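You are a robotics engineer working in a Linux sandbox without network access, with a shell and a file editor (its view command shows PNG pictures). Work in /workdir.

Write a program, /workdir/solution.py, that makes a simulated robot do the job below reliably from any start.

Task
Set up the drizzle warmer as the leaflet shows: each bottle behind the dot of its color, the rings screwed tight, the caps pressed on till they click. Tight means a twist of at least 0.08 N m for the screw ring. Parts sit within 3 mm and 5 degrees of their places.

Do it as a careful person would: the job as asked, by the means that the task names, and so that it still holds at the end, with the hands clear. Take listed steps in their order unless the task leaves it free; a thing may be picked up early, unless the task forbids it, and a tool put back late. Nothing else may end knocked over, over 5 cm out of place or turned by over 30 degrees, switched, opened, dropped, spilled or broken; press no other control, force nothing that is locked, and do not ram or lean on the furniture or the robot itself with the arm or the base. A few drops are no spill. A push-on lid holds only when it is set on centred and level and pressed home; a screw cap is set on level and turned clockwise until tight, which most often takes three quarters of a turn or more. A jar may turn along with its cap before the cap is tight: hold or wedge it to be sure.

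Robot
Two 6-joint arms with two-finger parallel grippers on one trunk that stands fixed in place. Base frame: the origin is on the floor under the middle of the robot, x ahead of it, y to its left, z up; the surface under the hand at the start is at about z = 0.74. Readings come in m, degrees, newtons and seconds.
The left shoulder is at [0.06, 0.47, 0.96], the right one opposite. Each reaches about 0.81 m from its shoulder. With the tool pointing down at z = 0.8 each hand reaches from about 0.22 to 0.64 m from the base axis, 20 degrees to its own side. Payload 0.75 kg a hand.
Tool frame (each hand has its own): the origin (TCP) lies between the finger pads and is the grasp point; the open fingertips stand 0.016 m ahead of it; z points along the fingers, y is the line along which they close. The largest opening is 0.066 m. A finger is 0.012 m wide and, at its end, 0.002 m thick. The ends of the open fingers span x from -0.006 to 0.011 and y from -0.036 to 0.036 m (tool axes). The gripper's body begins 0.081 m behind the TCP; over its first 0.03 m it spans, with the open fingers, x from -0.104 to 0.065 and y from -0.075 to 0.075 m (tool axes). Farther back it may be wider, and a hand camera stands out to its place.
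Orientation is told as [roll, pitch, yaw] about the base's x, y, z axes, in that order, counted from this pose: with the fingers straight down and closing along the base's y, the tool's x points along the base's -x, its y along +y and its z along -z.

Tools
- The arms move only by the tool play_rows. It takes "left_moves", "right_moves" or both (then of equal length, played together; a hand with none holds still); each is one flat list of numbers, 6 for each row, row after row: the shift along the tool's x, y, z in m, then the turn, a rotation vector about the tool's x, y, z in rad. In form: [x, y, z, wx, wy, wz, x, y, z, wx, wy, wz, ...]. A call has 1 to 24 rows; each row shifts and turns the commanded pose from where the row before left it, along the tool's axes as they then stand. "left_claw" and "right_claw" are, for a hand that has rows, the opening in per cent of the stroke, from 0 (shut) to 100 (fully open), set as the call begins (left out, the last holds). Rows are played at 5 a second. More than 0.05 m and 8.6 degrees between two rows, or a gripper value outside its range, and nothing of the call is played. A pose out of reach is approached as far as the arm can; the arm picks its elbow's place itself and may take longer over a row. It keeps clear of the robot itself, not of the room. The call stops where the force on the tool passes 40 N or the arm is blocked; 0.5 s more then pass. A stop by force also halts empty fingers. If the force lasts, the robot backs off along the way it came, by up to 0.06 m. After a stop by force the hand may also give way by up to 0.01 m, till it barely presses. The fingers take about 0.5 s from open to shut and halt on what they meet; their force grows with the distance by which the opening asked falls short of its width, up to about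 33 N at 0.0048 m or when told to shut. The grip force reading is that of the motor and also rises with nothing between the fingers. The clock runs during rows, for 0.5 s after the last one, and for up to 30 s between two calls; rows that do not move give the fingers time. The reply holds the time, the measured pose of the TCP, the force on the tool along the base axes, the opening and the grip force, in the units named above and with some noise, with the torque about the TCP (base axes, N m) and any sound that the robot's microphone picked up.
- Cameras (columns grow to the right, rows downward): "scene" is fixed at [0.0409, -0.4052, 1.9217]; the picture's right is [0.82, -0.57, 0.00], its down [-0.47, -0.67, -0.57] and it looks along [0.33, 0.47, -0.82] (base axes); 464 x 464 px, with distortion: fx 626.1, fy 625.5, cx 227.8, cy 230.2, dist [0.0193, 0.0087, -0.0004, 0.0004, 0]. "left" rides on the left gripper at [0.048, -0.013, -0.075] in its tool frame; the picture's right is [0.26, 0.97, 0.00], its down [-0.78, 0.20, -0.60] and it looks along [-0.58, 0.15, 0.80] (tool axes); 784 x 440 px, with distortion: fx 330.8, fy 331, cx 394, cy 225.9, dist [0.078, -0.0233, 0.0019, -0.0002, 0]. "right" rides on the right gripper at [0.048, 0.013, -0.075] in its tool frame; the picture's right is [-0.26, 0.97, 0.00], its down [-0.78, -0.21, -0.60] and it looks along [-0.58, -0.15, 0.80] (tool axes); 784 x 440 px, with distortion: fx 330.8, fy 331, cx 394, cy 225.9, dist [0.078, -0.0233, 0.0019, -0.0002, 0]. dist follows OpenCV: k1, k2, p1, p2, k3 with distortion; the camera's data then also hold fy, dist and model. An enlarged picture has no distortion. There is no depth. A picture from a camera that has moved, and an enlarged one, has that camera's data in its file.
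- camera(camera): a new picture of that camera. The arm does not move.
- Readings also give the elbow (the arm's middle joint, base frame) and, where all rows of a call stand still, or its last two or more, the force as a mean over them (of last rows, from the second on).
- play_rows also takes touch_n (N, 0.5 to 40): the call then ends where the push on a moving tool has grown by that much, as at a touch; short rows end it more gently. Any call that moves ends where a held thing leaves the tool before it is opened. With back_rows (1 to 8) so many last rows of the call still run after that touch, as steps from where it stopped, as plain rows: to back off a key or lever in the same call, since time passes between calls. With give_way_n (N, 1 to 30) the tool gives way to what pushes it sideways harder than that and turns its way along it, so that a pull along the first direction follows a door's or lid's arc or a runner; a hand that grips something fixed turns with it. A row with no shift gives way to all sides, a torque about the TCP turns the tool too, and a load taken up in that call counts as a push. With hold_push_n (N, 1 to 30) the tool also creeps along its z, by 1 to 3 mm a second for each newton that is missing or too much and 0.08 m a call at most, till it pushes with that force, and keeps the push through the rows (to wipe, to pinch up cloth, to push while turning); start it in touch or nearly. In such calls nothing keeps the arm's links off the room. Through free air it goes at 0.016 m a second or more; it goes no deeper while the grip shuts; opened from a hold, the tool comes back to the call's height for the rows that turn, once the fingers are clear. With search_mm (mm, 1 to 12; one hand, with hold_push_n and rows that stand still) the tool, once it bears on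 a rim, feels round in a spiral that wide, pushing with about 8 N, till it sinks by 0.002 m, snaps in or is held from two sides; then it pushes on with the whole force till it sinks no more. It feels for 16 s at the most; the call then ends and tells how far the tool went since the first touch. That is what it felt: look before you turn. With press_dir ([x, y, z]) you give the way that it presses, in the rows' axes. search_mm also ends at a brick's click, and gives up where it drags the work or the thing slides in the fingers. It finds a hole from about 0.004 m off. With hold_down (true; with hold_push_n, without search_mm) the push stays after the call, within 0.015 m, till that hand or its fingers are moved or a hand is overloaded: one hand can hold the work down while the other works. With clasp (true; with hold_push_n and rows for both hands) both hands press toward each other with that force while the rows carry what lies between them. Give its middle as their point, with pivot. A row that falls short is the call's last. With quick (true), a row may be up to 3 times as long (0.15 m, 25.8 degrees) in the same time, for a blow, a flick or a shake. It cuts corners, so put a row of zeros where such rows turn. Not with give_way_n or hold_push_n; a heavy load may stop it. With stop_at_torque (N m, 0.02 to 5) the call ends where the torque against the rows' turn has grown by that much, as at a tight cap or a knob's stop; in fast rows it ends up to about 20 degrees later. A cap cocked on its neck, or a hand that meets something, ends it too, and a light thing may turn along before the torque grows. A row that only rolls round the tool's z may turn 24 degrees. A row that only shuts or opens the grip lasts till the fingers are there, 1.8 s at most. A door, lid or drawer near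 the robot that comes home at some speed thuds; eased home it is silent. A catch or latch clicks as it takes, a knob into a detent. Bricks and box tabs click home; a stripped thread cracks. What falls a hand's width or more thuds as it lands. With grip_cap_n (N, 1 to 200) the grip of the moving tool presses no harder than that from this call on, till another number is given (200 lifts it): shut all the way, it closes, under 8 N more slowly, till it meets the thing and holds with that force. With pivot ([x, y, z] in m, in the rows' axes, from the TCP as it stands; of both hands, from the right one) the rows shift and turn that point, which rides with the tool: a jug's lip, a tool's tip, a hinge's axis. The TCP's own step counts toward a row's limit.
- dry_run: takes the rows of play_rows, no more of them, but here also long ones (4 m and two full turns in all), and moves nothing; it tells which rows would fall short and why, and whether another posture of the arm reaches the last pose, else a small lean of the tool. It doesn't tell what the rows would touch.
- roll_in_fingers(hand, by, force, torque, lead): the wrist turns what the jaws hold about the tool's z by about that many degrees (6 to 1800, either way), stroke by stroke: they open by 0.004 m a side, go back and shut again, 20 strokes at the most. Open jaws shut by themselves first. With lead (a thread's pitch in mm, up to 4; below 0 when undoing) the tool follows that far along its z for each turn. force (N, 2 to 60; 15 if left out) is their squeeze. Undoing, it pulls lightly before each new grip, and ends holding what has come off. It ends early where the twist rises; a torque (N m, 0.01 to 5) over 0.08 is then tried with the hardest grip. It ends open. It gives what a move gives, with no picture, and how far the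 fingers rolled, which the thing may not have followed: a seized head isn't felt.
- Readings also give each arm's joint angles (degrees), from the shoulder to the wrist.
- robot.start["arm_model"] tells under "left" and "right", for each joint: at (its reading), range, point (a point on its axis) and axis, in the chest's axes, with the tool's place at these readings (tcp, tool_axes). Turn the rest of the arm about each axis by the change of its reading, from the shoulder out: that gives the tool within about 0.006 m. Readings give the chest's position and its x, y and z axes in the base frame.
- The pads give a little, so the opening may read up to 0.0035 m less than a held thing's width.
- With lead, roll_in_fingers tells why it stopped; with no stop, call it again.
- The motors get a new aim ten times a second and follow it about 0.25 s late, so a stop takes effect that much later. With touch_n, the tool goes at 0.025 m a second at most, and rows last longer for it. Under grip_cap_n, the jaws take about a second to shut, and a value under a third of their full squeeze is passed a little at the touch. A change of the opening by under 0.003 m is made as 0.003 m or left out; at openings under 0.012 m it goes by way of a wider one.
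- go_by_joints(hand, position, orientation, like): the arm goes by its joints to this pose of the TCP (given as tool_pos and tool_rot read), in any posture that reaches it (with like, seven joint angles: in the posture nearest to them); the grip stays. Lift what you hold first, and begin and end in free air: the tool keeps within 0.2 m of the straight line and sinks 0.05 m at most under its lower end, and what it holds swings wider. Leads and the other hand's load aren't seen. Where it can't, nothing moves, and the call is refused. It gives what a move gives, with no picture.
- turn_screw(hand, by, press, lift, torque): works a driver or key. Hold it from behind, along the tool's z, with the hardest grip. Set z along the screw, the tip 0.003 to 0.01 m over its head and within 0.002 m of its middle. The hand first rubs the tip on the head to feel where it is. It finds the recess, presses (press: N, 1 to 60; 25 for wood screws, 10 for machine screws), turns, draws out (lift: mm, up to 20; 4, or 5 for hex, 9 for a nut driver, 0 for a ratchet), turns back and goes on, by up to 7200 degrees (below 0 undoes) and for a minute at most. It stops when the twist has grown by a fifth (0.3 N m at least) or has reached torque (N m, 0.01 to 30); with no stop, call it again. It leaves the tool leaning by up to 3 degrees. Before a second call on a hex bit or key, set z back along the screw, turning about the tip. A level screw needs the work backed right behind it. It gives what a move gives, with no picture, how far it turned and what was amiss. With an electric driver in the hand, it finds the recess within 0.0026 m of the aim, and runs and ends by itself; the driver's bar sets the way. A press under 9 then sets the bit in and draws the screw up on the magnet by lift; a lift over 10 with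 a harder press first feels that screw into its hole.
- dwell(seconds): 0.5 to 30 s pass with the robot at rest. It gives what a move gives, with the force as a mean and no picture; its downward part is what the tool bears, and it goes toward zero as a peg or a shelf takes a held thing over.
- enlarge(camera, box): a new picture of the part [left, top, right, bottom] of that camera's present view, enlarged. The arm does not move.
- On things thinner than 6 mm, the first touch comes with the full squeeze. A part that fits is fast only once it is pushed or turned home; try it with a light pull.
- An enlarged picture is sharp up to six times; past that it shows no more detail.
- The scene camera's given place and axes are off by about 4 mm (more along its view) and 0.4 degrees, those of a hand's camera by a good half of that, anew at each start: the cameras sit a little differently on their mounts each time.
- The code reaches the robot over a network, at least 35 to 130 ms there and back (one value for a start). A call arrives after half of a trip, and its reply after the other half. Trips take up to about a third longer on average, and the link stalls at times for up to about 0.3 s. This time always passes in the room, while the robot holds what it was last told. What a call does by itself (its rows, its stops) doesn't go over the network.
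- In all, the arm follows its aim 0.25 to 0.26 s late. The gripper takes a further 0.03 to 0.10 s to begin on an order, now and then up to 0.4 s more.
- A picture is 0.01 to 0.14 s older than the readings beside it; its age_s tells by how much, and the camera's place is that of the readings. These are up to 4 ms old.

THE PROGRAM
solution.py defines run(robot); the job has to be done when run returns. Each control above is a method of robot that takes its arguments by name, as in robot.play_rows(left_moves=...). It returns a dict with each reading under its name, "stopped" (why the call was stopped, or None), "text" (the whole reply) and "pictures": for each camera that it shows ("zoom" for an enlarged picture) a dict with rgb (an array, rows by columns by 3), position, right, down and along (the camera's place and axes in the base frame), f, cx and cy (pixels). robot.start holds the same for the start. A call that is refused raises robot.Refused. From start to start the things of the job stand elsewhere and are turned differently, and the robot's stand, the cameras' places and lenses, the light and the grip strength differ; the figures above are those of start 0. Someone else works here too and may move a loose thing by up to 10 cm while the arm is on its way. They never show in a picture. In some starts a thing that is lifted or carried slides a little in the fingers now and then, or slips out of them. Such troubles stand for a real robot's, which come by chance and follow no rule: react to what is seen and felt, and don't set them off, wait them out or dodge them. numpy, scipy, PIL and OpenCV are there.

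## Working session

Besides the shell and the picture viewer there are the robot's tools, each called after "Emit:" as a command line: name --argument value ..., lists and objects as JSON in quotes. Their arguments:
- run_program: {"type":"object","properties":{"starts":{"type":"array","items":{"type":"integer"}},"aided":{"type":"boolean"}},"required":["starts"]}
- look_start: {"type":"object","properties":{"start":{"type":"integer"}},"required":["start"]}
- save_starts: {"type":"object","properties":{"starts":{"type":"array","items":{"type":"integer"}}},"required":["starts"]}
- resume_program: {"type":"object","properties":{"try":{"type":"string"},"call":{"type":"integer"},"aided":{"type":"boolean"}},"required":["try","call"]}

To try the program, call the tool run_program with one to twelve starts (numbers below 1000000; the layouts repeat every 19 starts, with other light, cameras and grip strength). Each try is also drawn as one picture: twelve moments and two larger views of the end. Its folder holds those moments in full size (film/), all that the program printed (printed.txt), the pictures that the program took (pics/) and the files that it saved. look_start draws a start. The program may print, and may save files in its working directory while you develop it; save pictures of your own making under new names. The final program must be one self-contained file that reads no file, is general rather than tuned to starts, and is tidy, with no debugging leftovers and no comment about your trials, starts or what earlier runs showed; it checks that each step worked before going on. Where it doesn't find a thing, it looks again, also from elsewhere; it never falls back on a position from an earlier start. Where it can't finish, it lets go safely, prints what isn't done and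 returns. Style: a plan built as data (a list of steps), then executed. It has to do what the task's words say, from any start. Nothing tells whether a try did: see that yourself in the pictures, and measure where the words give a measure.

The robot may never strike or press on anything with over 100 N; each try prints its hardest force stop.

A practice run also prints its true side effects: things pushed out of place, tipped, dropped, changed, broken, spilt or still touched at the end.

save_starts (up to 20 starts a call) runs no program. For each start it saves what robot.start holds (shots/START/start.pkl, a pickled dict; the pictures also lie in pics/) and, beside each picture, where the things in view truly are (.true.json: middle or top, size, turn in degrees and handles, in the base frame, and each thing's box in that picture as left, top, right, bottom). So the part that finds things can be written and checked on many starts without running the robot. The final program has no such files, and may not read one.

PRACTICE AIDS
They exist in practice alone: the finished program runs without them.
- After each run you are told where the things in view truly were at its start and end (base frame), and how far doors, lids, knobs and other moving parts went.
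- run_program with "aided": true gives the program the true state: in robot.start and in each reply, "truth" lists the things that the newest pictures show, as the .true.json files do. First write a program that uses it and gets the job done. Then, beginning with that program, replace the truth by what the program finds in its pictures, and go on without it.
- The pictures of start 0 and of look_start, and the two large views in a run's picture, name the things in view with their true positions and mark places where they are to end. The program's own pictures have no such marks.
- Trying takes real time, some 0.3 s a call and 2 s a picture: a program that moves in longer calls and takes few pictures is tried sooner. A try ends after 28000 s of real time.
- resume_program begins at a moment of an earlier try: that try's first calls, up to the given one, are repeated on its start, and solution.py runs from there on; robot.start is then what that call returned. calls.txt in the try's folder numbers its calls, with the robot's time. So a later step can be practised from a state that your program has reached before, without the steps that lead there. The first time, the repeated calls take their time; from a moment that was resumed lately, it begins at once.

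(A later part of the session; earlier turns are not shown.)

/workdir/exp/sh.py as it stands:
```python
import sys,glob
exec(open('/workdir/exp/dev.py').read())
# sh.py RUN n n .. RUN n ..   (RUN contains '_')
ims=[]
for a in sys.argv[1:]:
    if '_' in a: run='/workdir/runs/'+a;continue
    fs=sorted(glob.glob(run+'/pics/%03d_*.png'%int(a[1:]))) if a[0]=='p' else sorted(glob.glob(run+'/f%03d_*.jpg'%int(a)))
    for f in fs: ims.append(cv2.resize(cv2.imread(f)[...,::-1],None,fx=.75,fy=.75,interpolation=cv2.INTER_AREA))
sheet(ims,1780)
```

```bash
cd /workdir && python exp/sh.py 048_start17 10 11 15 18 && grep -n -A14 '== 9 ' runs/048_start15/log.txt | head -40 | cut -c1-170; cat src/26_shape.py
```

```text
62:== 9 bottle behind dot 4 call 375 t 431 cpu 57 mem 312
63-  take bottle left [ 363.3  474.3  795.0] lean 0 pitch 30  cost 6.6 -> seat call 375
64-    f21 take bottle sup 0.79 sh 0.49 d [-0.1 -0.9 -0.0] [ 0.0  0.0 -0.7]
65-    took 22.0 off [-0.6  0.0 -0.9]
66-    f22 check_hold bottle sup 0.78 sh 0.76 d [ 0.7 -0.8 -0.3] [-0.4 -0.2  0.3]
67-    f23 sight_cover cover sup 0.00 sh 0.00 d [ 0.0  0.0  0.0] [ 0.0  0.0  0.0]
68-bottle behind dot 4: the cover is not where it was
69-    f24 check_hold bottle sup 0.80 sh 0.76 d [ 0.1 -0.1 -0.3] [-0.2 -0.0  0.3]
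70:== 9 bottle behind dot 4 call 407 t 466 cpu 58 mem 321
71-    find warmer [(0.6, 0)]
72-  inspect warmer [ 630.0  195.6  764.8] True [ 630.1  196.0  764.6] lean 0
73-  take bottle left [ 363.3  473.4  795.0] lean 0 pitch 30  cost 6.7 -> seat call 417
74-    f25 take bottle sup 0.81 sh 0.43 d [ 0.1 -1.4  0.0] [ 0.0 -0.0 -0.5]
75-    took 22.0 off [-1.1  0.0 -0.8]
76-    f26 check_hold bottle sup 0.76 sh 0.76 d [ 0.4 -0.7 -0.2] [-0.5 -0.2  0.5]
77-    f27 sight_cover cover sup 0.00 sh 0.00 d [ 0.0  0.0  0.0] [ 0.0  0.0  0.0]
78-bottle behind dot 4: the cover is not where it was
79-    f28 check_hold bottle sup 0.80 sh 0.76 d [ 0.1 -0.0 -0.2] [-0.1 -0.0  0.3]
80:== 9 bottle behind dot 4 call 446 t 513 cpu 60 mem 325
81-    find warmer [(0.62, 0)]
82-  inspect warmer [ 630.1  196.0  764.6] True [ 630.0  195.7  764.8] lean 0
83-  take bottle left [ 363.3  472.0  795.0] lean 0 pitch 30  cost 6.7 -> seat call 456
84-    f29 take bottle sup 0.80 sh 0.43 d [ 0.2 -1.6  0.1] [ 0.0 -0.0 -1.0]
85-    took 22.0 off [-0.3  0.0 -0.7]
86-    f30 check_hold bottle sup 0.76 sh 0.76 d [ 0.8 -0.6 -0.3] [-0.4 -0.4  0.5]
87-    f31 sight_cover cover sup 0.00 sh 0.00 d [ 0.0  0.0  0.0] [ 0.0  0.0  0.0]
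88-bottle behind dot 4: the cover is not where it was
89-    f32 check_hold bottle sup 0.81 sh 0.76 d [ 0.1 -0.2 -0.3] [-0.3 -0.0  0.3]
90:== 9 bottle behind dot 4 call 485 t 560 cpu 62 mem 322
91-    find warmer [(0.61, 0)]
92-  inspect warmer [ 630.0  195.7  764.8] True [ 630.3  195.9  764.7] lean 0
93-  take bottle left [ 363.5  470.5  795.0] lean 0 pitch 30  cost 6.8 -> seat call 495
94-    f33 take bottle sup 0.80 sh 0.43 d [-0.1 -1.2  0.0] [ 0.0 -0.0 -0.6]
95-    took 22.0 off [-0.6  0.0 -0.4]
96-    f34 check_hold bottle sup 0.79 sh 0.76 d [ 0.2 -0.4 -0.4] [-0.3 -0.0  0.3]
97-    f35 sight_cover cover sup 0.00 sh 0.00 d [ 0.0  0.0  0.0] [ 0.0  0.0  0.0]
98-bottle behind dot 4: the cover is not where it was
99-    f36 check_hold bottle sup 0.80 sh 0.76 d [ 0.1  0.2 -0.2] [ 0.0 -0.0  0.2]
100:== 9 bottle behind dot 4 call 524 t 606 cpu 65 mem 334
101-    find warmer [(0.59, 0)]
# ---------------------------------------------------------------------------------------------
# Shapes, and fitting their outlines to pictures
# ---------------------------------------------------------------------------------------------

# How the colour changes across an edge, going outward; ANY takes every change.
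ANY, LIGHT_IN, DARK_IN, PURPLE_IN, RED_IN = range(5)
CUES = unit(np.array([[0, 0, 0], [-1, -1, -1], [1, 1, 1], [-1, 2, -1], [-2, 1, 1.0]])).astype(np.float32)
BINS = 16
AROUND = (np.arange(97) + 0.5) * 2 * np.pi / 96
MARCH = np.cumsum(0.6 * MM * 1.13 ** np.arange(28))


class Loft:
    """A stack of circles (z, radius) or rounded boxes (z, half x, half y, radius), given in mm.

    `rims` and `limbs` name the levels and the side bands whose edges show, each with its cue.
    """

    def __init__(self, levels, at=(0, 0), hollow=False, rims=None, limbs=None):
        rows = [row if len(row) == 4 else (row[0], row[1], row[1], row[1]) for row in levels]
        self.levels, self.at = np.array(rows, float) * MM, np.array([*at, 0.0]) * MM
        self.hollow, self.rims, self.limbs = hollow, rims or {}, limbs or {}

    def rim(self, level, angles):
        """Points of a level whose outward directions have these angles."""
        z, half_x, half_y, radius = self.levels[level]
        out = np.c_[np.cos(angles), np.sin(angles), np.zeros(len(angles))]
        return self.at + np.sign(out) * [half_x - radius, half_y - radius, 0] + out * radius + Z * z, out

    def surface(self, spacing):
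        """Points all over the side walls."""
        z = self.levels[:, 0]
        heights = np.unique(np.r_[z, np.arange(z[0], z[-1], 2 * spacing)])
        rims = np.array([self.evenly(level, spacing, self.levels[:, 1:3].max(0).sum() * 4)[0] for level in range(len(z))])
        return np.array([[np.interp(heights, z, column) for column in line.T] for line in rims.transpose(1, 0, 2)]
                        ).transpose(0, 2, 1).reshape(-1, 3)

    def evenly(self, level, spacing, length=None):
        """Evenly spaced points round a level, and their outward directions."""
        points, out = self.rim(level, AROUND)
        way = np.r_[0, np.cumsum(np.linalg.norm(np.diff(points, axis=0), axis=1))]
        stops = np.linspace(0, way[-1], max(12, int((length or way[-1]) / spacing)), endpoint=False)
        points, out = (np.stack([np.interp(stops, way, c) for c in a.T], 1) for a in (points, out))
        return points, unit(out)

    def contains(self, points, slack):
        """Whether points lie more than `slack` inside the side walls."""
        local, z = points - self.at, self.levels[:, 0]
        half_x, half_y, radius = (np.interp(local[..., 2], z, self.levels[:, k]) for k in (1, 2, 3))
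        dx, dy = abs(local[..., 0]) - half_x + radius, abs(local[..., 1]) - half_y + radius
        gap = np.hypot(np.maximum(dx, 0), np.maximum(dy, 0)) + np.minimum(np.maximum(dx, dy), 0) - radius
        return (gap < -slack) & (local[..., 2] > z[0] + slack) & (local[..., 2] < z[-1] - slack)

    def edges(self, eye, spacing):
        """Samples of the edges seen from `eye`, as (points, tangents, outward directions, cue)."""
        for level, cue in self.rims.items():
            points, out = self.evenly(level, spacing)
            yield points, np.cross(Z, out), out, cue
        for band, cue in self.limbs.items():
            (low, out), (high, _) = self.rim(band, AROUND), self.rim(band + 1, AROUND)
            facing = (np.cross(np.cross(Z, out), high - low) * (eye - low)).sum(1)
            for k in np.nonzero(facing[:-1] * facing[1:] < 0)[0]:
                share = facing[k] / (facing[k] - facing[k + 1])
                angle = AROUND[k:k + 1] + share * (AROUND[1] - AROUND[0])
                (start, normal), (end, _) = self.rim(band, angle), self.rim(band + 1, angle)
                yield (*line_samples(start[0], end[0], normal[0], spacing), cue)


def line_samples(start, end, outward, spacing):
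    count = max(2, int(norm(end - start) / spacing))
    points = start + (np.arange(count)[:, None] + 0.5) / count * (end - start)
    return points, np.tile(unit(end - start), (count, 1)), np.tile(outward, (count, 1))


class Shape:
    """A solid made of lofts, less the hollow ones."""

    def __init__(self, *lofts):
        self.lofts = lofts
        solid = [loft for loft in lofts if not loft.hollow]
        self.height = max(loft.levels[:, 0].max() for loft in solid)
        self.half = np.max([loft.levels[:, 1:3].max(0) + abs(loft.at[:2]) for loft in solid], axis=0)
        self.radius = max(norm(self.half - solid[0].levels[0, 3]) + solid[0].levels[0, 3], self.half.max())
        self.long = self.radius > 0.1
        self.surface = np.vstack([loft.surface(2.5 * MM) for loft in solid])

    def contains(self, points, slack=0.15 * MM):
        inside = np.any([loft.contains(points, slack) for loft in self.lofts if not loft.hollow], axis=0)
        for loft in self.lofts:
            if loft.hollow:
                inside &= ~loft.contains(points, -slack)
        return inside

    def hides(self, points, eye, slack=0.15 * MM):
        """Whether the solid stands between points and the eye (both in its own frame)."""
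        ways = unit(eye - points)
        reach = norm([self.radius, self.height / 2])
        first = np.maximum(((Z * self.height / 2 - points) * ways).sum(1) - reach, 0)
        steps = np.r_[MARCH, np.linspace(0, 2 * reach, 30)[1:]]
        return self.contains(points[:, None] + ways[:, None] * (first[:, None] + steps)[..., None], slack).any(1)

    def edges(self, eye, spacing):
        return [edge for loft in self.lofts for edge in loft.edges(eye, spacing)]


class Outline:
    """The samples of a posed shape's edges that one view shows."""

    def __init__(self, shape, pose, view, others=(), pixels=6.0):
        eye = apply(inverse(pose), view.eye)
        edges = shape.edges(eye, max(pixels / view.scale(pose[:3, 3]), shape.radius / 45))
        points, tangents, outward = (np.vstack([edge[k] for edge in edges]) for k in range(3))
        cues = np.concatenate([np.full(len(edge[0]), edge[3]) for edge in edges])
        facing = ~shape.hides(points, eye)
        points = apply(pose, points)
        spots = view.project(points)
        along = unit(view.project(points + 1e-4 * tangents @ pose[:3, :3].T) - spots)
        normals = np.c_[-along[:, 1], along[:, 0]]
        out = ((view.project(points + 1e-4 * outward @ pose[:3, :3].T) - spots) * normals).sum(1)
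        shown = facing & view.shows(points, 4)
        if shape is not FINGERTIPS:
            shown &= ~view.behind_fingers(points)
        for other, place in others:
            if shown.any():
                shown[shown] = ~other.hides(apply(inverse(place), points[shown]),
                                            apply(inverse(place), view.eye), -0.7 * MM)
        self.view, self.share = view, shown.sum() / max(facing.sum(), 1)
        self.points, self.spots, self.cues = points[shown], spots[shown], cues[shown]
        self.normals = (normals * np.where(out < 0, -1, 1)[:, None])[shown]
        self.crosswise = shape.long & (abs(outward[shown, 0]) > 0.9)

    def slopes(self, origin, freedom):
        """Pixel motion of every sample for each column of `freedom` (twists about `origin`)."""
        moves = freedom[:3].T[:, None] + np.cross(freedom[3:].T[:, None], self.points - origin)
        return (self.view.project(self.points + 0.01 * moves) - self.spots).transpose(1, 2, 0) / 0.01

    def nearest_edges(self, reach=4):
        """Distance along each normal to the best edge near the sample, and that edge's clearness."""
        steps = np.arange(-reach - 3, reach + 3.1, 0.5)
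        along = self.normals[:, ::-1] * [-1, 1]
        grid = (self.spots[:, None] + steps[:, None] * self.normals[:, None]).astype(np.float32)
        colours = self.view.rgb.astype(np.float32)
        lines = np.mean([cv2.remap(colours, grid + (k * along[:, None]).astype(np.float32), None,
                                   cv2.INTER_LINEAR, borderMode=cv2.BORDER_REPLICATE)
                         for k in (-2, -1, 0, 1, 2)], axis=0)
        change = 2 * ndimage.gaussian_filter1d(lines, 1.6, axis=1, order=1) / (lines.mean(1, keepdims=True) + 20)
        strength = np.where((self.cues == ANY)[:, None], np.linalg.norm(change, axis=2),
                            np.einsum("nkc,nc->nk", change, CUES[self.cues]))
        before, here, after = strength[:, :-2], strength[:, 1:-1], strength[:, 2:]
        peaks = np.where((here >= before) & (here > after), clearness(here, self.view), 0)
        best = (peaks * np.exp(-0.5 * (steps[1:-1] / (0.6 * reach)) ** 2)).argmax(1)
        a, b, c, clear = (values[np.arange(len(best)), best] for values in (before, here, after, peaks))
        return steps[1:-1][best] + 0.25 * np.clip((c - a) / np.maximum(2 * b - a - c, 1e-6), -1, 1), clear


def clearness(strength, view):
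    """Maps an edge's contrast per pixel to 0..1."""
    power = np.maximum(strength, 0) ** 2
    return power / (power + view.faint ** 2)


@functools.lru_cache(12)
def edge_directions(view, cue, shrink):
    """For every direction, how clearly an edge of this cue lies at each pixel."""
    small = cv2.resize(view.rgb, None, fx=1 / shrink, fy=1 / shrink, interpolation=cv2.INTER_AREA)
    smooth = np.log(cv2.GaussianBlur(small.astype(np.float32), (0, 0), 0.9) + 20)
    dx, dy = (cv2.Sobel(smooth, cv2.CV_32F, i, 1 - i, scale=0.125) for i in (1, 0))
    if cue == ANY:
        xx, xy, yy = (dx * dx).sum(2), (dx * dy).sum(2), (dy * dy).sum(2)
        size, angle = np.sqrt(xx + yy), 0.5 * np.arctan2(2 * xy, xx - yy)
    else:
        size, angle = cv2.cartToPolar(dx @ CUES[cue], dy @ CUES[cue])
    clear = 255 * clearness(size, view) * (0.4 + 0.6 * size / (cv2.dilate(size, np.ones((3, 3))) + 1e-6))
    agree = (np.cos(angle - k * np.float32(2 * np.pi / BINS)) for k in range(BINS))
    return np.array([(clear * np.square(np.square(a * a * (a > 0) if cue else a * a))).astype(np.uint8) for a in agree])


def edge_maps(view, cue, shrink, slack):
    """Like edge_directions, for edges within `slack` of each pixel."""
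    maps, box = edge_directions(view, cue, shrink), (2 * slack + 1,) * 2
    return np.array([cv2.blur(cv2.dilate(m, np.ones(box)), box) for m in maps]) if slack else maps


def search(outlines, origin, freedom):
    """Coarse to fine: the mix of the freedoms that lays most samples on edges."""
    random = np.random.default_rng(0)
    outlines = [o for o in outlines if len(o.points)]
    slopes = [o.slopes(origin, freedom) for o in outlines]
    sway = np.sqrt(np.vstack([(s ** 2).sum(1) for s in slopes]).mean(0))
    trials = 1.3 * random.normal(size=(3000, len(sway)))
    blur = max(norm(sway) / 7, 1.0)
    for _ in range(5):
        score, count = -0.006 * (trials ** 2).sum(1), sum(min(len(o.points), 160) for o in outlines)
        for outline, slope in zip(outlines, slopes):
            some = np.linspace(0, len(slope) - 1, min(len(slope), 160)).astype(int)
            shrink = 2 if outline.view.focal[0] > 600 or blur > 3 else 1
            bins = np.round(np.arctan2(*outline.normals[some].T[::-1]) * BINS / (2 * np.pi)).astype(int) % BINS
            spots = (outline.spots[some, :, None] + slope[some] @ trials.T + 0.5) / shrink
            for cue in set(outline.cues[some]):
                maps = edge_maps(outline.view, cue, shrink, int(blur / shrink))
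                own = outline.cues[some] == cue
                u, v = (np.clip(spots[own, k], 0, maps.shape[2 - k] - 1).astype(int) for k in (0, 1))
                score += maps[bins[own, None], v, u].sum(0) / (255.0 * count)
        best = trials[np.argsort(-score)[:60]]
        jitter = np.minimum(0.8 * blur / np.maximum(sway, 1e-6), 0.4)
        trials = np.vstack([best, np.repeat(best, 24, 0) + jitter * random.normal(size=(1440, len(sway)))])
        blur = max(blur * 0.55, 0.7)
    return best[0]


class Fit:
    """A shape fitted to views, starting from `pose` and free along the 1-sigma twists in `freedom`.

    `support` is the share of the shown outline that lies on edges; a long shape's ends have to agree too.
    `share` tells how much of the outline shows.
    """

    def __init__(self, shape, pose, views, freedom, others=(), coarse=True):
        self.pose, self.support, self.share = pose, 0.0, 0.0
        origin, state = pose[:3, 3], np.zeros(freedom.shape[1])
        for reach in ([None] if coarse else []) + [4, 3, 2, 2]:
            self.outlines = [o for o in (Outline(shape, self.pose, v, others) for v in views) if len(o.points)]
            if sum(len(o.points) for o in self.outlines) < 12:
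                self.support = 0.0
                return
            if reach is None:
                state = search(self.outlines, origin, freedom)
            else:
                state = self.refined(state, freedom, reach)
            self.pose = nudged(pose, freedom @ state)
        self.share = max(o.share for o in self.outlines)

    def refined(self, state, freedom, reach):
        slope = np.vstack([np.einsum("nak,na->nk", o.slopes(self.pose[:3, 3], freedom), o.normals)
                           for o in self.outlines])
        gap, clear = np.hstack([o.nearest_edges(reach) for o in self.outlines])
        near = np.concatenate([np.full(len(o.points), np.hypot(0.7, 0.1 * MM * o.view.scale(self.pose[:3, 3])))
                               for o in self.outlines])
        change = np.zeros(len(state))
        for _ in range(4):
            agree = clear / (1 + ((gap - slope @ change) / near) ** 2) ** 2
            weight = agree / near ** 2 * min(1, 60 / len(gap))
            normal = slope.T @ (slope * weight[:, None]) + np.eye(len(state))
            change = np.linalg.solve(normal, slope.T @ (weight * gap) - state)
        match = clear / (1 + ((gap - slope @ change) / (1.5 * near)) ** 4)
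        crosswise = match[np.concatenate([o.crosswise for o in self.outlines])]
        self.support = float(min(match.mean(), 2 * crosswise.mean() if len(crosswise) > 5 else 1))
        self.covariance = freedom @ np.linalg.inv(normal) @ freedom.T
        return state + change


def freedoms(shift=(0, 0, 0), spin=(0, 0, 0), axes=np.eye(3), lever=(0, 0, 0)):
    """Twists along and about `axes` (mm, degrees); `lever` leads from the turns' centre to the origin."""
    shifts = [np.r_[axis * size * MM, 0, 0, 0] for axis, size in zip(axes.T, shift) if size]
    spins = [np.r_[np.cross(axis, lever), axis] * size * DEG for axis, size in zip(axes.T, spin) if size]
    return np.array(shifts + spins).T
```

View /workdir/tmp/m1.png

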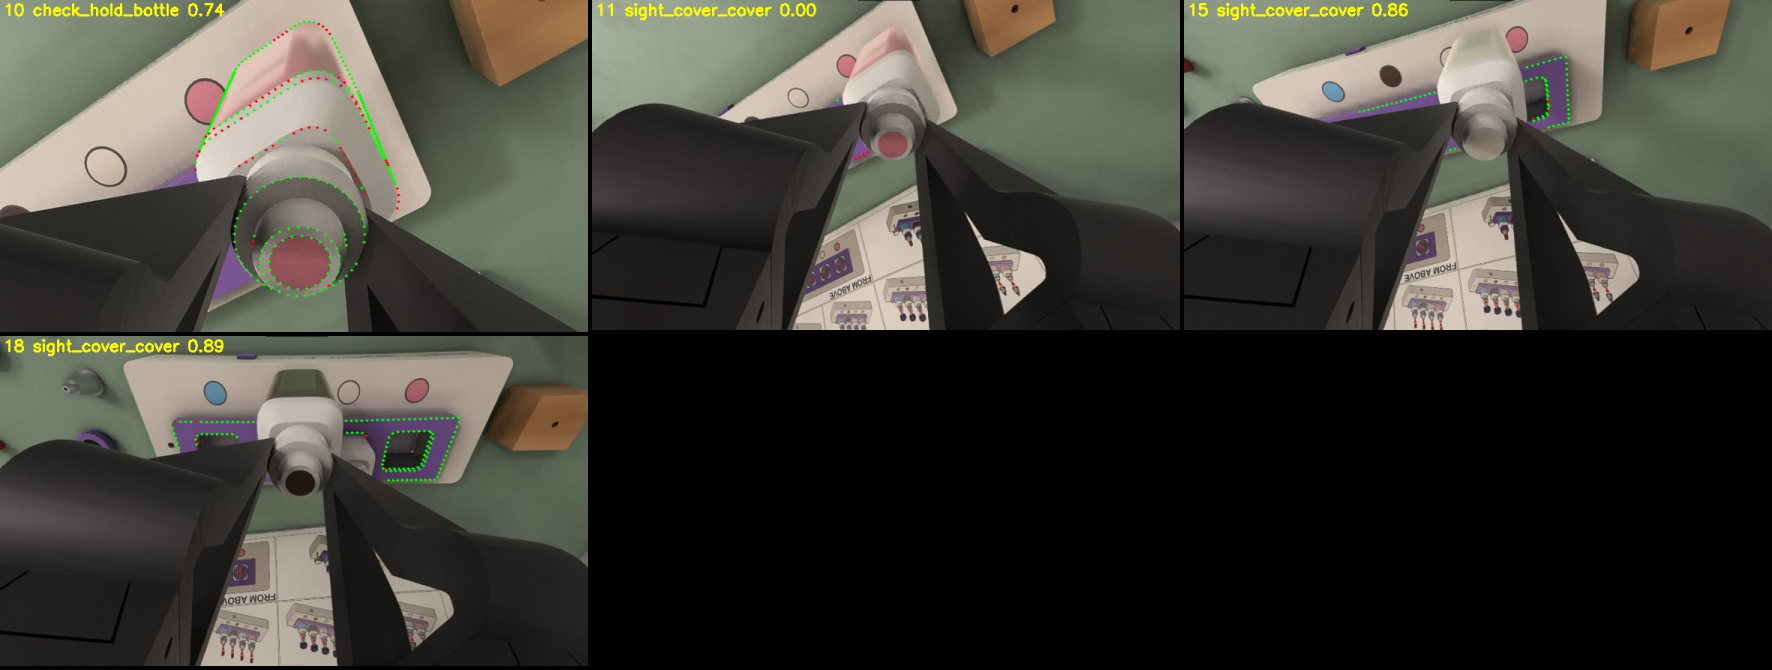

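```bash
cd /workdir && cat runs/048_start2/log.txt | head -70 | cut -c1-200; echo; grep -n -A70 '== 10 ' runs/048_start12/log.txt | cut -c1-170
```

```text
== 0 look over the table call 0 t 0 cpu 1 mem 110
  stock war87 cov77 lin94 sta93 bot69 bot60 bot60 bot57 rin87 rin86 rin79 rin74 cap78 cap78 cap76 cap54 the77 noz82 noz77 noz77 noz53 wall 0.654
    find cap [(0.74, 90)]
  inspect cap [513.3 -90.0 747.0] True [512.9 -90.7 747.3] lean 90
    find nozzle [(0.56, 0)]
  inspect nozzle [643.7 -74.8 756.5] True [647.8 -74.2 756.3] lean 0
== 1 parts behind the warmer to the front call 72 t 104 cpu 42 mem 282
== 2 liner into the well call 72 t 104 cpu 43 mem 259
  take liner left [ 468.4  208.9  762.5] lean 0 pitch 7 * cost 8.3 -> seat call 72
    f1 take liner sup 0.89 sh 0.66 d [ 0.1  0.7  0.1] [ 0.0  0.0  0.1]
    took 51.8 off [-0.3  0.0 -0.5]
    f2 check_hold liner sup 0.97 sh 0.69 d [-0.3 -0.3 -0.1] [ 0.3 -0.0  0.2]
    f3 sight_warmer warmer sup 0.81 sh 0.24 d [-0.6  0.6 -0.0] [ 0.0  0.0  0.2]
    drop miss [ 1.0 -2.5  4.1]
    ! 102 left stopped in row 5 (left hand): the held thing left the tool; the commanded pose is now the 
liner into the well: the liner slipped out of the fingers
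== 2 liner into the well call 105 t 146 cpu 44 mem 246
    find liner [(0.28, 0)]
  inspect liner [ 605.6  174.2  802.1] False [ 605.6  174.2  802.1] lean 7
    find liner [(0.22, 0)]
liner into the well: a liner is nowhere to be seen
== 2 liner into the well call 184 t 229 cpu 50 mem 489
    find liner [(0.27, 0)]
  inspect liner [ 605.6  174.2  802.1] False [ 605.6  174.2  802.1] lean 7
    find liner [(0.25, 0)]
liner into the well: a liner is nowhere to be seen
== 2 liner into the well call 259 t 308 cpu 55 mem 505
    find liner [(0.25, 0)]
  inspect liner [ 605.6  174.2  802.1] False [ 605.6  174.2  802.1] lean 7
    find liner [(0.21, 0)]
liner into the well: a liner is nowhere to be seen
== 2 liner into the well call 334 t 388 cpu 61 mem 507
    find liner [(0.24, 0)]
  inspect liner [ 605.6  174.2  802.1] False [ 605.6  174.2  802.1] lean 7
    find liner [(0.21, 0)]
liner into the well: a liner is nowhere to be seen
== 2 liner into the well call 410 t 469 cpu 67 mem 508
    find liner [(0.26, 0)]
  inspect liner [ 605.6  174.2  802.1] False [ 605.6  174.2  802.1] lean 7
    find liner [(0.23, 0)]
liner into the well: a liner is nowhere to be seen
Not done: liner into the well; warmer within reach; cover onto the liner; parts behind the bottles to the front; bottle behind dot 1; bottle behind dot 2; bottle behind dot 3; bottle behind dot 4; noz
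calls 485 clock 549.3 real 898

65:== 10 nozzle onto bottle 1 call 310 t 350 cpu 49 mem 263
66-  take nozzle left [271.7 -16.5 756.4] lean 0 pitch 0  cost 0.2 -> seat call 310
67-    f24 take nozzle sup 0.64 sh 1.00 d [-0.5  0.2  0.2] [ 0.0  0.0  0.0]
68-    took 18.5 off [-0.8  0.0 -1.4]
69-    f25 check_hold nozzle sup 0.85 sh 0.77 d [-0.4  0.2  1.1] [ 0.0 -0.4  0.0]
70-    f26 sight_top neck sup 0.86 sh 1.00 d [ 1.0  0.4  0.0] [ 0.0  0.0  0.0]
71-    set_on [-0.2  0.4 -7.1] F [ 1.5 -0.2  6.3]
72-    f27 check_hold nozzle sup 0.86 sh 0.77 d [-0.1  0.1  0.5] [ 0.3 -0.2  0.0]
73-    f28 look_over bottle sup 0.55 sh 0.48 d [ 0.4 -0.2 -0.5] [ 0.0 -0.0 -0.9]
74-    f29 look_over bottle sup 0.77 sh 0.48 d [-0.2 -0.7  0.1] [-0.0  0.0  1.2]
75-    f30 look_over bottle sup 0.71 sh 0.47 d [ 0.3  0.1 -0.3] [ 0.0 -0.0 -0.6]
76-    f31 look_over bottle sup 0.69 sh 0.48 d [ 0.1 -0.3 -0.3] [-0.0  0.0 -0.8]
77-    f32 look_over nozzle sup 0.52 sh 1.00 d [ 0.6 -0.2 -0.5] [ 0.4 -0.7 -0.0]
78-    yaw -0.8 of -84.8
79-      TRUE pink candy bottle [0.512, 0.261, 0.815] -85.0 0
80-      TRUE piping nozzle [0.512, 0.262, 0.878] 147.0 0
81-== 11 nozzle onto bottle 2 call 348 t 386 cpu 51 mem 275
82-  take nozzle right [ 330.0 -186.4  756.4] lean 0 pitch 0  cost 4.2 -> [ 288.8    2.5  740.0] call 348
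83-    f33 take nozzle sup 0.65 sh 1.00 d [-0.6  0.3  0.2] [ 0.0  0.0  0.0]
84-    took 18.1 off [-0.7  0.0 -0.1]
85-    f34 check_hold nozzle sup 0.88 sh 0.76 d [-0.1 -0.6  1.2] [ 0.3 -0.2  0.0]
86-  take nozzle left [ 288.8    2.5  756.5] lean 0 pitch 0  cost 0.1 -> seat call 377
87-    f35 take nozzle sup 0.37 sh 1.00 d [ 4.0  7.8 -0.0] [ 0.0  0.0  0.0]
88-    opening 0.0
89-nozzle onto bottle 2: the fingers did not close on the nozzle
90-== 12 nozzle onto bottle 3 call 392 t 436 cpu 53 mem 240
91-    find nozzle [(0.43, 105)]
92-  inspect nozzle [ 292.8   10.3  756.5] True [330.4  -8.9 747.9] lean 105
93-  take nozzle right [ 384.1 -176.4  756.4] lean 0 pitch 0  cost 4.8 -> [ 285.0    7.5  740.0] call 405
94-    f36 take nozzle sup 0.56 sh 1.00 d [-0.3 -0.3  0.2] [ 0.0  0.0  0.0]
95-    took 18.1 off [ 0.0  0.0 -0.1]
96-    f37 check_hold nozzle sup 0.89 sh 0.78 d [-0.4  0.1  1.8] [-0.2 -0.4 -0.0]
97-  take nozzle left [ 285.0    7.5  756.5] lean 0 pitch 7  cost 0.5 -> seat call 431
98-    f38 take nozzle sup 0.68 sh 1.00 d [-0.7 -0.7  0.3] [ 0.0  0.0  0.0]
99-    took 18.5 off [ 0.1  0.0 -0.0]
100-    f39 check_hold nozzle sup 0.91 sh 0.78 d [-0.7  0.4  0.7] [ 0.0 -0.7 -0.0]
101-    f40 sight_top neck sup 0.88 sh 1.00 d [-0.7  1.4 -0.0] [ 0.0  0.0  0.0]
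102-    set_on [ 0.4 -0.3 -6.7] F [ 0.9 -1.1  4.8]
103-    f41 check_hold nozzle sup 0.89 sh 0.77 d [-0.2  0.2  0.4] [ 0.6  0.6 -0.0]
104-    f42 look_over bottle sup 0.59 sh 0.48 d [ 0.7 -0.9 -0.4] [-0.1 -0.0  0.8]
105-    f43 look_over bottle sup 0.66 sh 0.47 d [-0.3 -0.0 -0.2] [-0.0 -0.0  0.8]
106-    f44 look_over bottle sup 0.70 sh 0.47 d [ 0.2  0.1 -0.4] [ 0.0  0.0 -0.9]
107-    f45 look_over bottle sup 0.68 sh 0.46 d [ 0.2 -0.2 -0.2] [ 0.0 -0.0 -1.3]
108-    f46 look_over nozzle sup 0.58 sh 1.00 d [ 0.0 -0.7 -0.4] [ 0.2  0.2 -0.0]
109-    yaw 0.4 of -84.8
110-      TRUE chocolate bottle [0.522, 0.15, 0.815] -174.0 0
111-      TRUE piping nozzle [0.522, 0.15, 0.878] -159.0 0
112-== 13 nozzle onto bottle 4 call 473 t 525 cpu 59 mem 261
113-  take nozzle right [510.8 -31.4 756.5] lean 0 pitch 22  cost 6.3 -> [ 340.0   36.3  740.0] call 473
114-    f47 take nozzle sup 0.57 sh 1.00 d [ 0.6 -0.4  0.2] [ 0.0  0.0  0.0]
115-    settle left [-0.3 -0.2 -1.2]
116-    took 18.1 off [ 1.1  0.0 -0.0]
117-    f48 check_hold nozzle sup 0.88 sh 0.78 d [-0.1 -0.2  0.9] [-0.3 -0.2 -0.0]
118-  take nozzle left [ 340.0   36.3  756.5] lean 0 pitch 15  cost 1.0 -> seat call 508
119-    f49 take nozzle sup 0.73 sh 1.00 d [-0.8  1.2  0.3] [ 0.0  0.0  0.0]
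120-    took 18.5 off [ 0.3  0.0 -0.1]
121-    f50 check_hold nozzle sup 0.91 sh 0.77 d [-0.2  0.2  0.5] [-0.1 -0.4 -0.0]
122-    f51 sight_top neck sup 0.88 sh 1.00 d [ 0.8  0.4  0.1] [ 0.0  0.0  0.0]
123-    set_on [-0.5 -1.0 -6.3] F [ 1.7 -1.4  4.2]
124-    f52 check_hold nozzle sup 0.90 sh 0.76 d [-0.2  0.2  0.4] [ 0.7  0.3 -0.0]
125-    f53 look_over bottle sup 0.66 sh 0.49 d [ 0.1 -0.1 -0.2] [ 0.1 -0.0  1.3]
126-    f54 look_over bottle sup 0.70 sh 0.48 d [-0.0  0.1 -0.3] [ 0.0 -0.0  1.1]
127-    f55 look_over bottle sup 0.75 sh 0.48 d [ 0.5 -0.3 -0.6] [-0.0 -0.0 -0.2]
128-    f56 look_over bottle sup 0.74 sh 0.33 d [ 0.4  0.1 -0.0] [ 0.0 -0.0 -2.2]
129-    f57 look_over nozzle sup 0.68 sh 1.00 d [-0.3  0.5 -0.0] [ 1.0  0.4  0.0]
130-    yaw 1.2 of -84.8
131-      TRUE blue candy bottle [0.528, 0.093, 0.815] 6.0 0
132-      TRUE piping nozzle [0.528, 0.093, 0.878] 147.0 0
133-== 11 nozzle onto bottle 2 call 549 t 602 cpu 62 mem 246
134-nozzle onto bottle 2: no way is open to bring a nozzle to its place
135-== 11 nozzle onto bottle 2 call 552 t 608 cpu 64 mem 242
```

```bash
cd /workdir && python exp/odd.py 048; cat src/25_view.py
```

```text
# start0 2:tip_in#2; 15:f72 take ring 0.25 [2,-3,0] [0,0,0]
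# start2 2:! 102 left stopped in row 5 (left hand): the held thing left
# start5 12:f44 check_hold nozzle 0.89 [-1,0,1] [3,5,0]; 12:set_on#2; 22:f128 aim_at_hole mouth 0.00 [0,0,0] [0,0,0]
# start7 2:tip_in#2; 10:set_on#2; 11:set_on#2; 17:f99 take ring 0.75 [-3,0,0] [0,0,0]; 21:f130 sight_top spout 0.77 [1,3,0] [0,0,0]
# start8 10:f24 check_hold nozzle 0.79 [-2,0,1] [3,10,0]; 10:set_on#2
# start11 1:f2 check_hold ring 0.73 [0,-3,1] [-5,0,0]; 4:tip_in#2; 9:f26 sight_cover cover 0.33 [-2,1,0] [0,0,1]; 9:f27 check_hold bottle 0.36 [1,0,0] [0,-1,0]; 9:f28 check_hold bottle 0.43 [0,0,0] [0,0,1]; 9:f29 take bottle 0.60 [0,-3,0] [0,0,4]; 13:yaw 3.1 of -81.7; 19:pressed False [ 0.4 -0.0  8.4] over [ 7.5 -3.7 23.7] [-0.9 -; 22:f136 check_hold probe 0.85 [0,0,-4] [2,0,0]; 22:f138 check_hold probe 0.65 [4,2,-2] [2,-3,0]; 22:f140 aim_at_hole mouth 0.00 [0,0,0] [0,0,0]; 22:set_on#2; 22:set_on#3
# start12 2:tip_in#2; 11:f35 take nozzle 0.37 [4,8,0] [0,0,0]
# start13 9:f23 check_hold bottle 0.77 [-4,2,0] [1,2,1]; 9:tip_in#2; 22:f134 aim_at_hole mouth 0.00 [0,0,0] [0,0,0]
# start14 16:f80 look_over nozzle 0.71 [3,-1,0] [-1,1,0]; 18:pressed False [-2.7  1.2  8.3] over [  9.7 -10.6  25.6] [ 4.; 19:pressed False [-1.8  0.9  9.2] over [  8.7 -10.2  23.7] [ 7.; 20:f130 take cap 0.77 [-3,2,0] [0,0,0]; 22:f141 aim_at_hole mouth 0.00 [0,0,0] [0,0,0]
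# start15 2:tip_in#2; 9:f23 sight_cover cover 0.00 [0,0,0] [0,0,0]; 9:f27 sight_cover cover 0.00 [0,0,0] [0,0,0]; 9:f31 sight_cover cover 0.00 [0,0,0] [0,0,0]; 9:f35 sight_cover cover 0.00 [0,0,0] [0,0,0]; 9:f39 sight_cover cover 0.00 [0,0,0] [0,0,0]; 9:f43 sight_cover cover 0.00 [0,0,0] [0,0,0]
# start17 6:f11 sight_cover cover 0.00 [0,0,0] [0,0,0]; 6:f24 sight_cover cover 0.00 [0,0,0] [0,0,0]; 6:f28 sight_cover cover 0.00 [0,0,0] [0,0,0]; 6:f32 sight_cover cover 0.00 [0,0,0] [0,0,0]; 6:f36 sight_cover cover 0.00 [0,0,0] [0,0,0]; 6:f40 sight_cover cover 0.00 [0,0,0] [0,0,0]
# start18 15:f71 take ring 0.10 [-1,-4,0] [0,0,0]; 20:pressed False [-0.3  0.3  8.5] over [ 8.8 -6.9 21.1] [ 2.1 -; 21:f128 sight_top spout 0.55 [3,0,0] [0,0,0]; 22:f134 aim_at_hole mouth 0.00 [0,0,0] [0,0,0]
# ---------------------------------------------------------------------------------------------
# Pictures
# ---------------------------------------------------------------------------------------------

class View:
    """A picture with its lens and the calibrated pose of its camera."""

    def __init__(self, picture, arm=None):
        self.rgb = np.ascontiguousarray(picture["rgb"], np.uint8)
        self.size = np.array(self.rgb.shape[1::-1])
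        self.focal = np.array([picture["f"], picture.get("fy", picture["f"])])
        self.centre = np.array([picture["cx"], picture["cy"]])
        self.bend = np.array(picture.get("dist", np.zeros(5)), float)
        self.arm, self.cache = arm, {}
        if arm:
            self.joints, self.opening = arm.q.copy(), arm.opening
            self.pose, self.tool = arm.camera_pose(arm.q, arm.errors), arm.here
        else:
            self.tool = None
            self.pose = frame(picture["position"],
                              np.array([picture[k] for k in ("right", "down", "along")]).T)

    @property
    def eye(self):
        return self.pose[:3, 3]

    def pixels(self, local):
        """Pixels of points given in the camera's frame."""
        spot = local[..., :2] / np.maximum(local[..., 2:], 0.005)
        x, y = spot[..., 0], spot[..., 1]
        k1, k2, p1, p2, _ = self.bend
        square = np.minimum(x * x + y * y, 2.2)
        skew = np.stack([2 * p1 * x * y + p2 * (square + 2 * x * x),
                         p1 * (square + 2 * y * y) + 2 * p2 * x * y], -1)
        return (spot * (1 + k1 * square + k2 * square ** 2)[..., None] + skew) * self.focal + self.centre

    def project(self, points):
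        return self.pixels((np.asarray(points) - self.eye) @ self.pose[:3, :3])

    def normalised(self, pixels):
        lens = np.array([[self.focal[0], 0, self.centre[0]], [0, self.focal[1], self.centre[1]], [0, 0, 1]])
        spots = np.asarray(pixels, float).reshape(-1, 1, 2)
        return cv2.undistortPointsIter(spots, lens, self.bend, None, None, (3, 20, 1e-8))[:, 0]

    def rays(self, pixels):
        spots = self.normalised(pixels)
        return unit(np.c_[spots, np.ones(len(spots))]) @ self.pose[:3, :3].T

    def at_height(self, pixels, height):
        rays = self.rays(pixels)
        return self.eye + rays * ((height - self.eye[2]) / np.minimum(rays[:, 2:], -0.02))

    def scale(self, point):
        """Pixels per metre at a point."""
        return self.focal[0] / max((point - self.eye) @ self.pose[:3, 2], 0.02)

    def shows(self, points, border=0):
        spots = self.project(points)
        ahead = (np.asarray(points) - self.eye) @ self.pose[:3, 2] > 0.02
        return ahead & np.all((spots > border) & (spots < self.size - 1 - border), axis=-1)

    def behind_fingers(self, points, margin=0.8 * MM):
        """Whether a finger of the camera's own hand stands between points and the lens."""
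        hidden = np.zeros(len(points), bool)
        if self.tool is None:
            return hidden
        for side, planes in itertools.product((1, -1), FINGER_PLANES):
            ends = apply(inverse(self.tool), np.vstack([self.eye, points])) * [1, side, 1] - Y * self.opening / 2
            heights = ends @ planes[:, :3].T + planes[:, 3] - margin
            rise = heights[1:] - heights[0]
            crossing = -heights[0] / np.where(abs(rise) < 1e-9, 1e-9, rise)
            enters = np.where(rise < 0, crossing, 0).max(1)
            leaves = np.where(rise >= 0, crossing, 1).min(1)
            hidden |= np.maximum(enters, 0) < np.minimum(leaves, 1)
        return hidden

    @property
    def fingers(self):
        """Mask of the pixels that the camera's own fingers cover, or nearly."""
        if "fingers" not in self.cache:
            grid = np.stack(np.meshgrid(*(np.arange(2, n, 4) for n in self.size)), -1)
            hidden = self.behind_fingers(self.eye + self.rays(grid), 2.5 * MM).reshape(grid.shape[:2])
            self.cache["fingers"] = cv2.resize(hidden.astype(np.uint8), tuple(self.size), interpolation=0) > 0
        return self.cache["fingers"]

    @property
    def colours(self):
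        """The logarithm of the slightly smoothed picture."""
        if "colours" not in self.cache:
            self.cache["colours"] = np.log(cv2.GaussianBlur(self.rgb.astype(np.float32), (0, 0), 0.8) + 12)
        return self.cache["colours"]

    def colours_at(self, points):
        u, v = np.clip(np.rint(self.project(points)), 0, self.size - 1).astype(int).T
        return self.colours[v, u]

    @property
    def faint(self):
        """Contrast per pixel at which an edge begins to stand out of this picture's grain."""
        if "faint" not in self.cache:
            smooth = np.log(cv2.GaussianBlur(self.rgb.astype(np.float32), (0, 0), 1.0) + 20)
            grain = np.linalg.norm(np.diff(smooth[::3], axis=1), axis=2)
            self.cache["faint"] = 0.008 + 1.5 * float(np.percentile(grain, 35))
        return self.cache["faint"]
```

```bash
cd /workdir && python exp/sh.py 048_start12 34 35 && cp tmp/m1.png tmp/m2.png && python exp/sh.py 048_start2 1 2 3 && sed -n '72,106p' runs/048_start2/calls.txt | cut -c1-150; ls runs/048_start2/film runs/048_start2 | head -60
```

```text
72 104.4 s enlarge
73 110.1 s play_rows
74 112.1 s play_rows
75 114.7 s go_by_joints
76 116.7 s go_by_joints
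77 116.8 s camera
78 117.7 s go_by_joints
79 118.6 s go_by_joints
80 119.4 s go_by_joints
81 120.3 s go_by_joints
82 121.2 s go_by_joints
83 122.1 s go_by_joints
84 123.0 s go_by_joints
85 123.9 s go_by_joints
86 124.8 s go_by_joints
87 126.6 s play_rows
88 127.8 s play_rows
89 129.1 s play_rows
90 130.3 s go_by_joints
91 130.4 s camera
92 132.2 s go_by_joints
93 133.5 s go_by_joints
94 134.4 s go_by_joints
95 135.2 s go_by_joints
96 136.1 s go_by_joints
97 137.0 s go_by_joints
98 137.8 s go_by_joints
99 138.7 s go_by_joints
100 139.6 s go_by_joints
101 140.5 s go_by_joints
102 142.2 s play_rows
103 143.0 s go_by_joints
104 144.2 s play_rows
105 145.7 s play_rows
106 147.2 s play_rows
runs/048_start2:
calls.txt
f001_take_liner.jpg
f002_check_hold_liner.jpg
f003_sight_warmer_warmer.jpg
film
film.png
inspect_117.pkl
inspect_193.pkl
inspect_268.pkl
inspect_343.pkl
inspect_419.pkl
log.txt
pics
printed.txt
solution.py
state_0.pkl
state_105.pkl
state_184.pkl
state_259.pkl
state_334.pkl
state_410.pkl
state_72.pkl

runs/048_start2/film:
00_0s.png
01_22s.png
02_44s.png
03_95s.png
04_123s.png
05_154s.png
06_195s.png
07_243s.png
08_303s.png
09_376s.png
10_466s.png
11_549s.png
```

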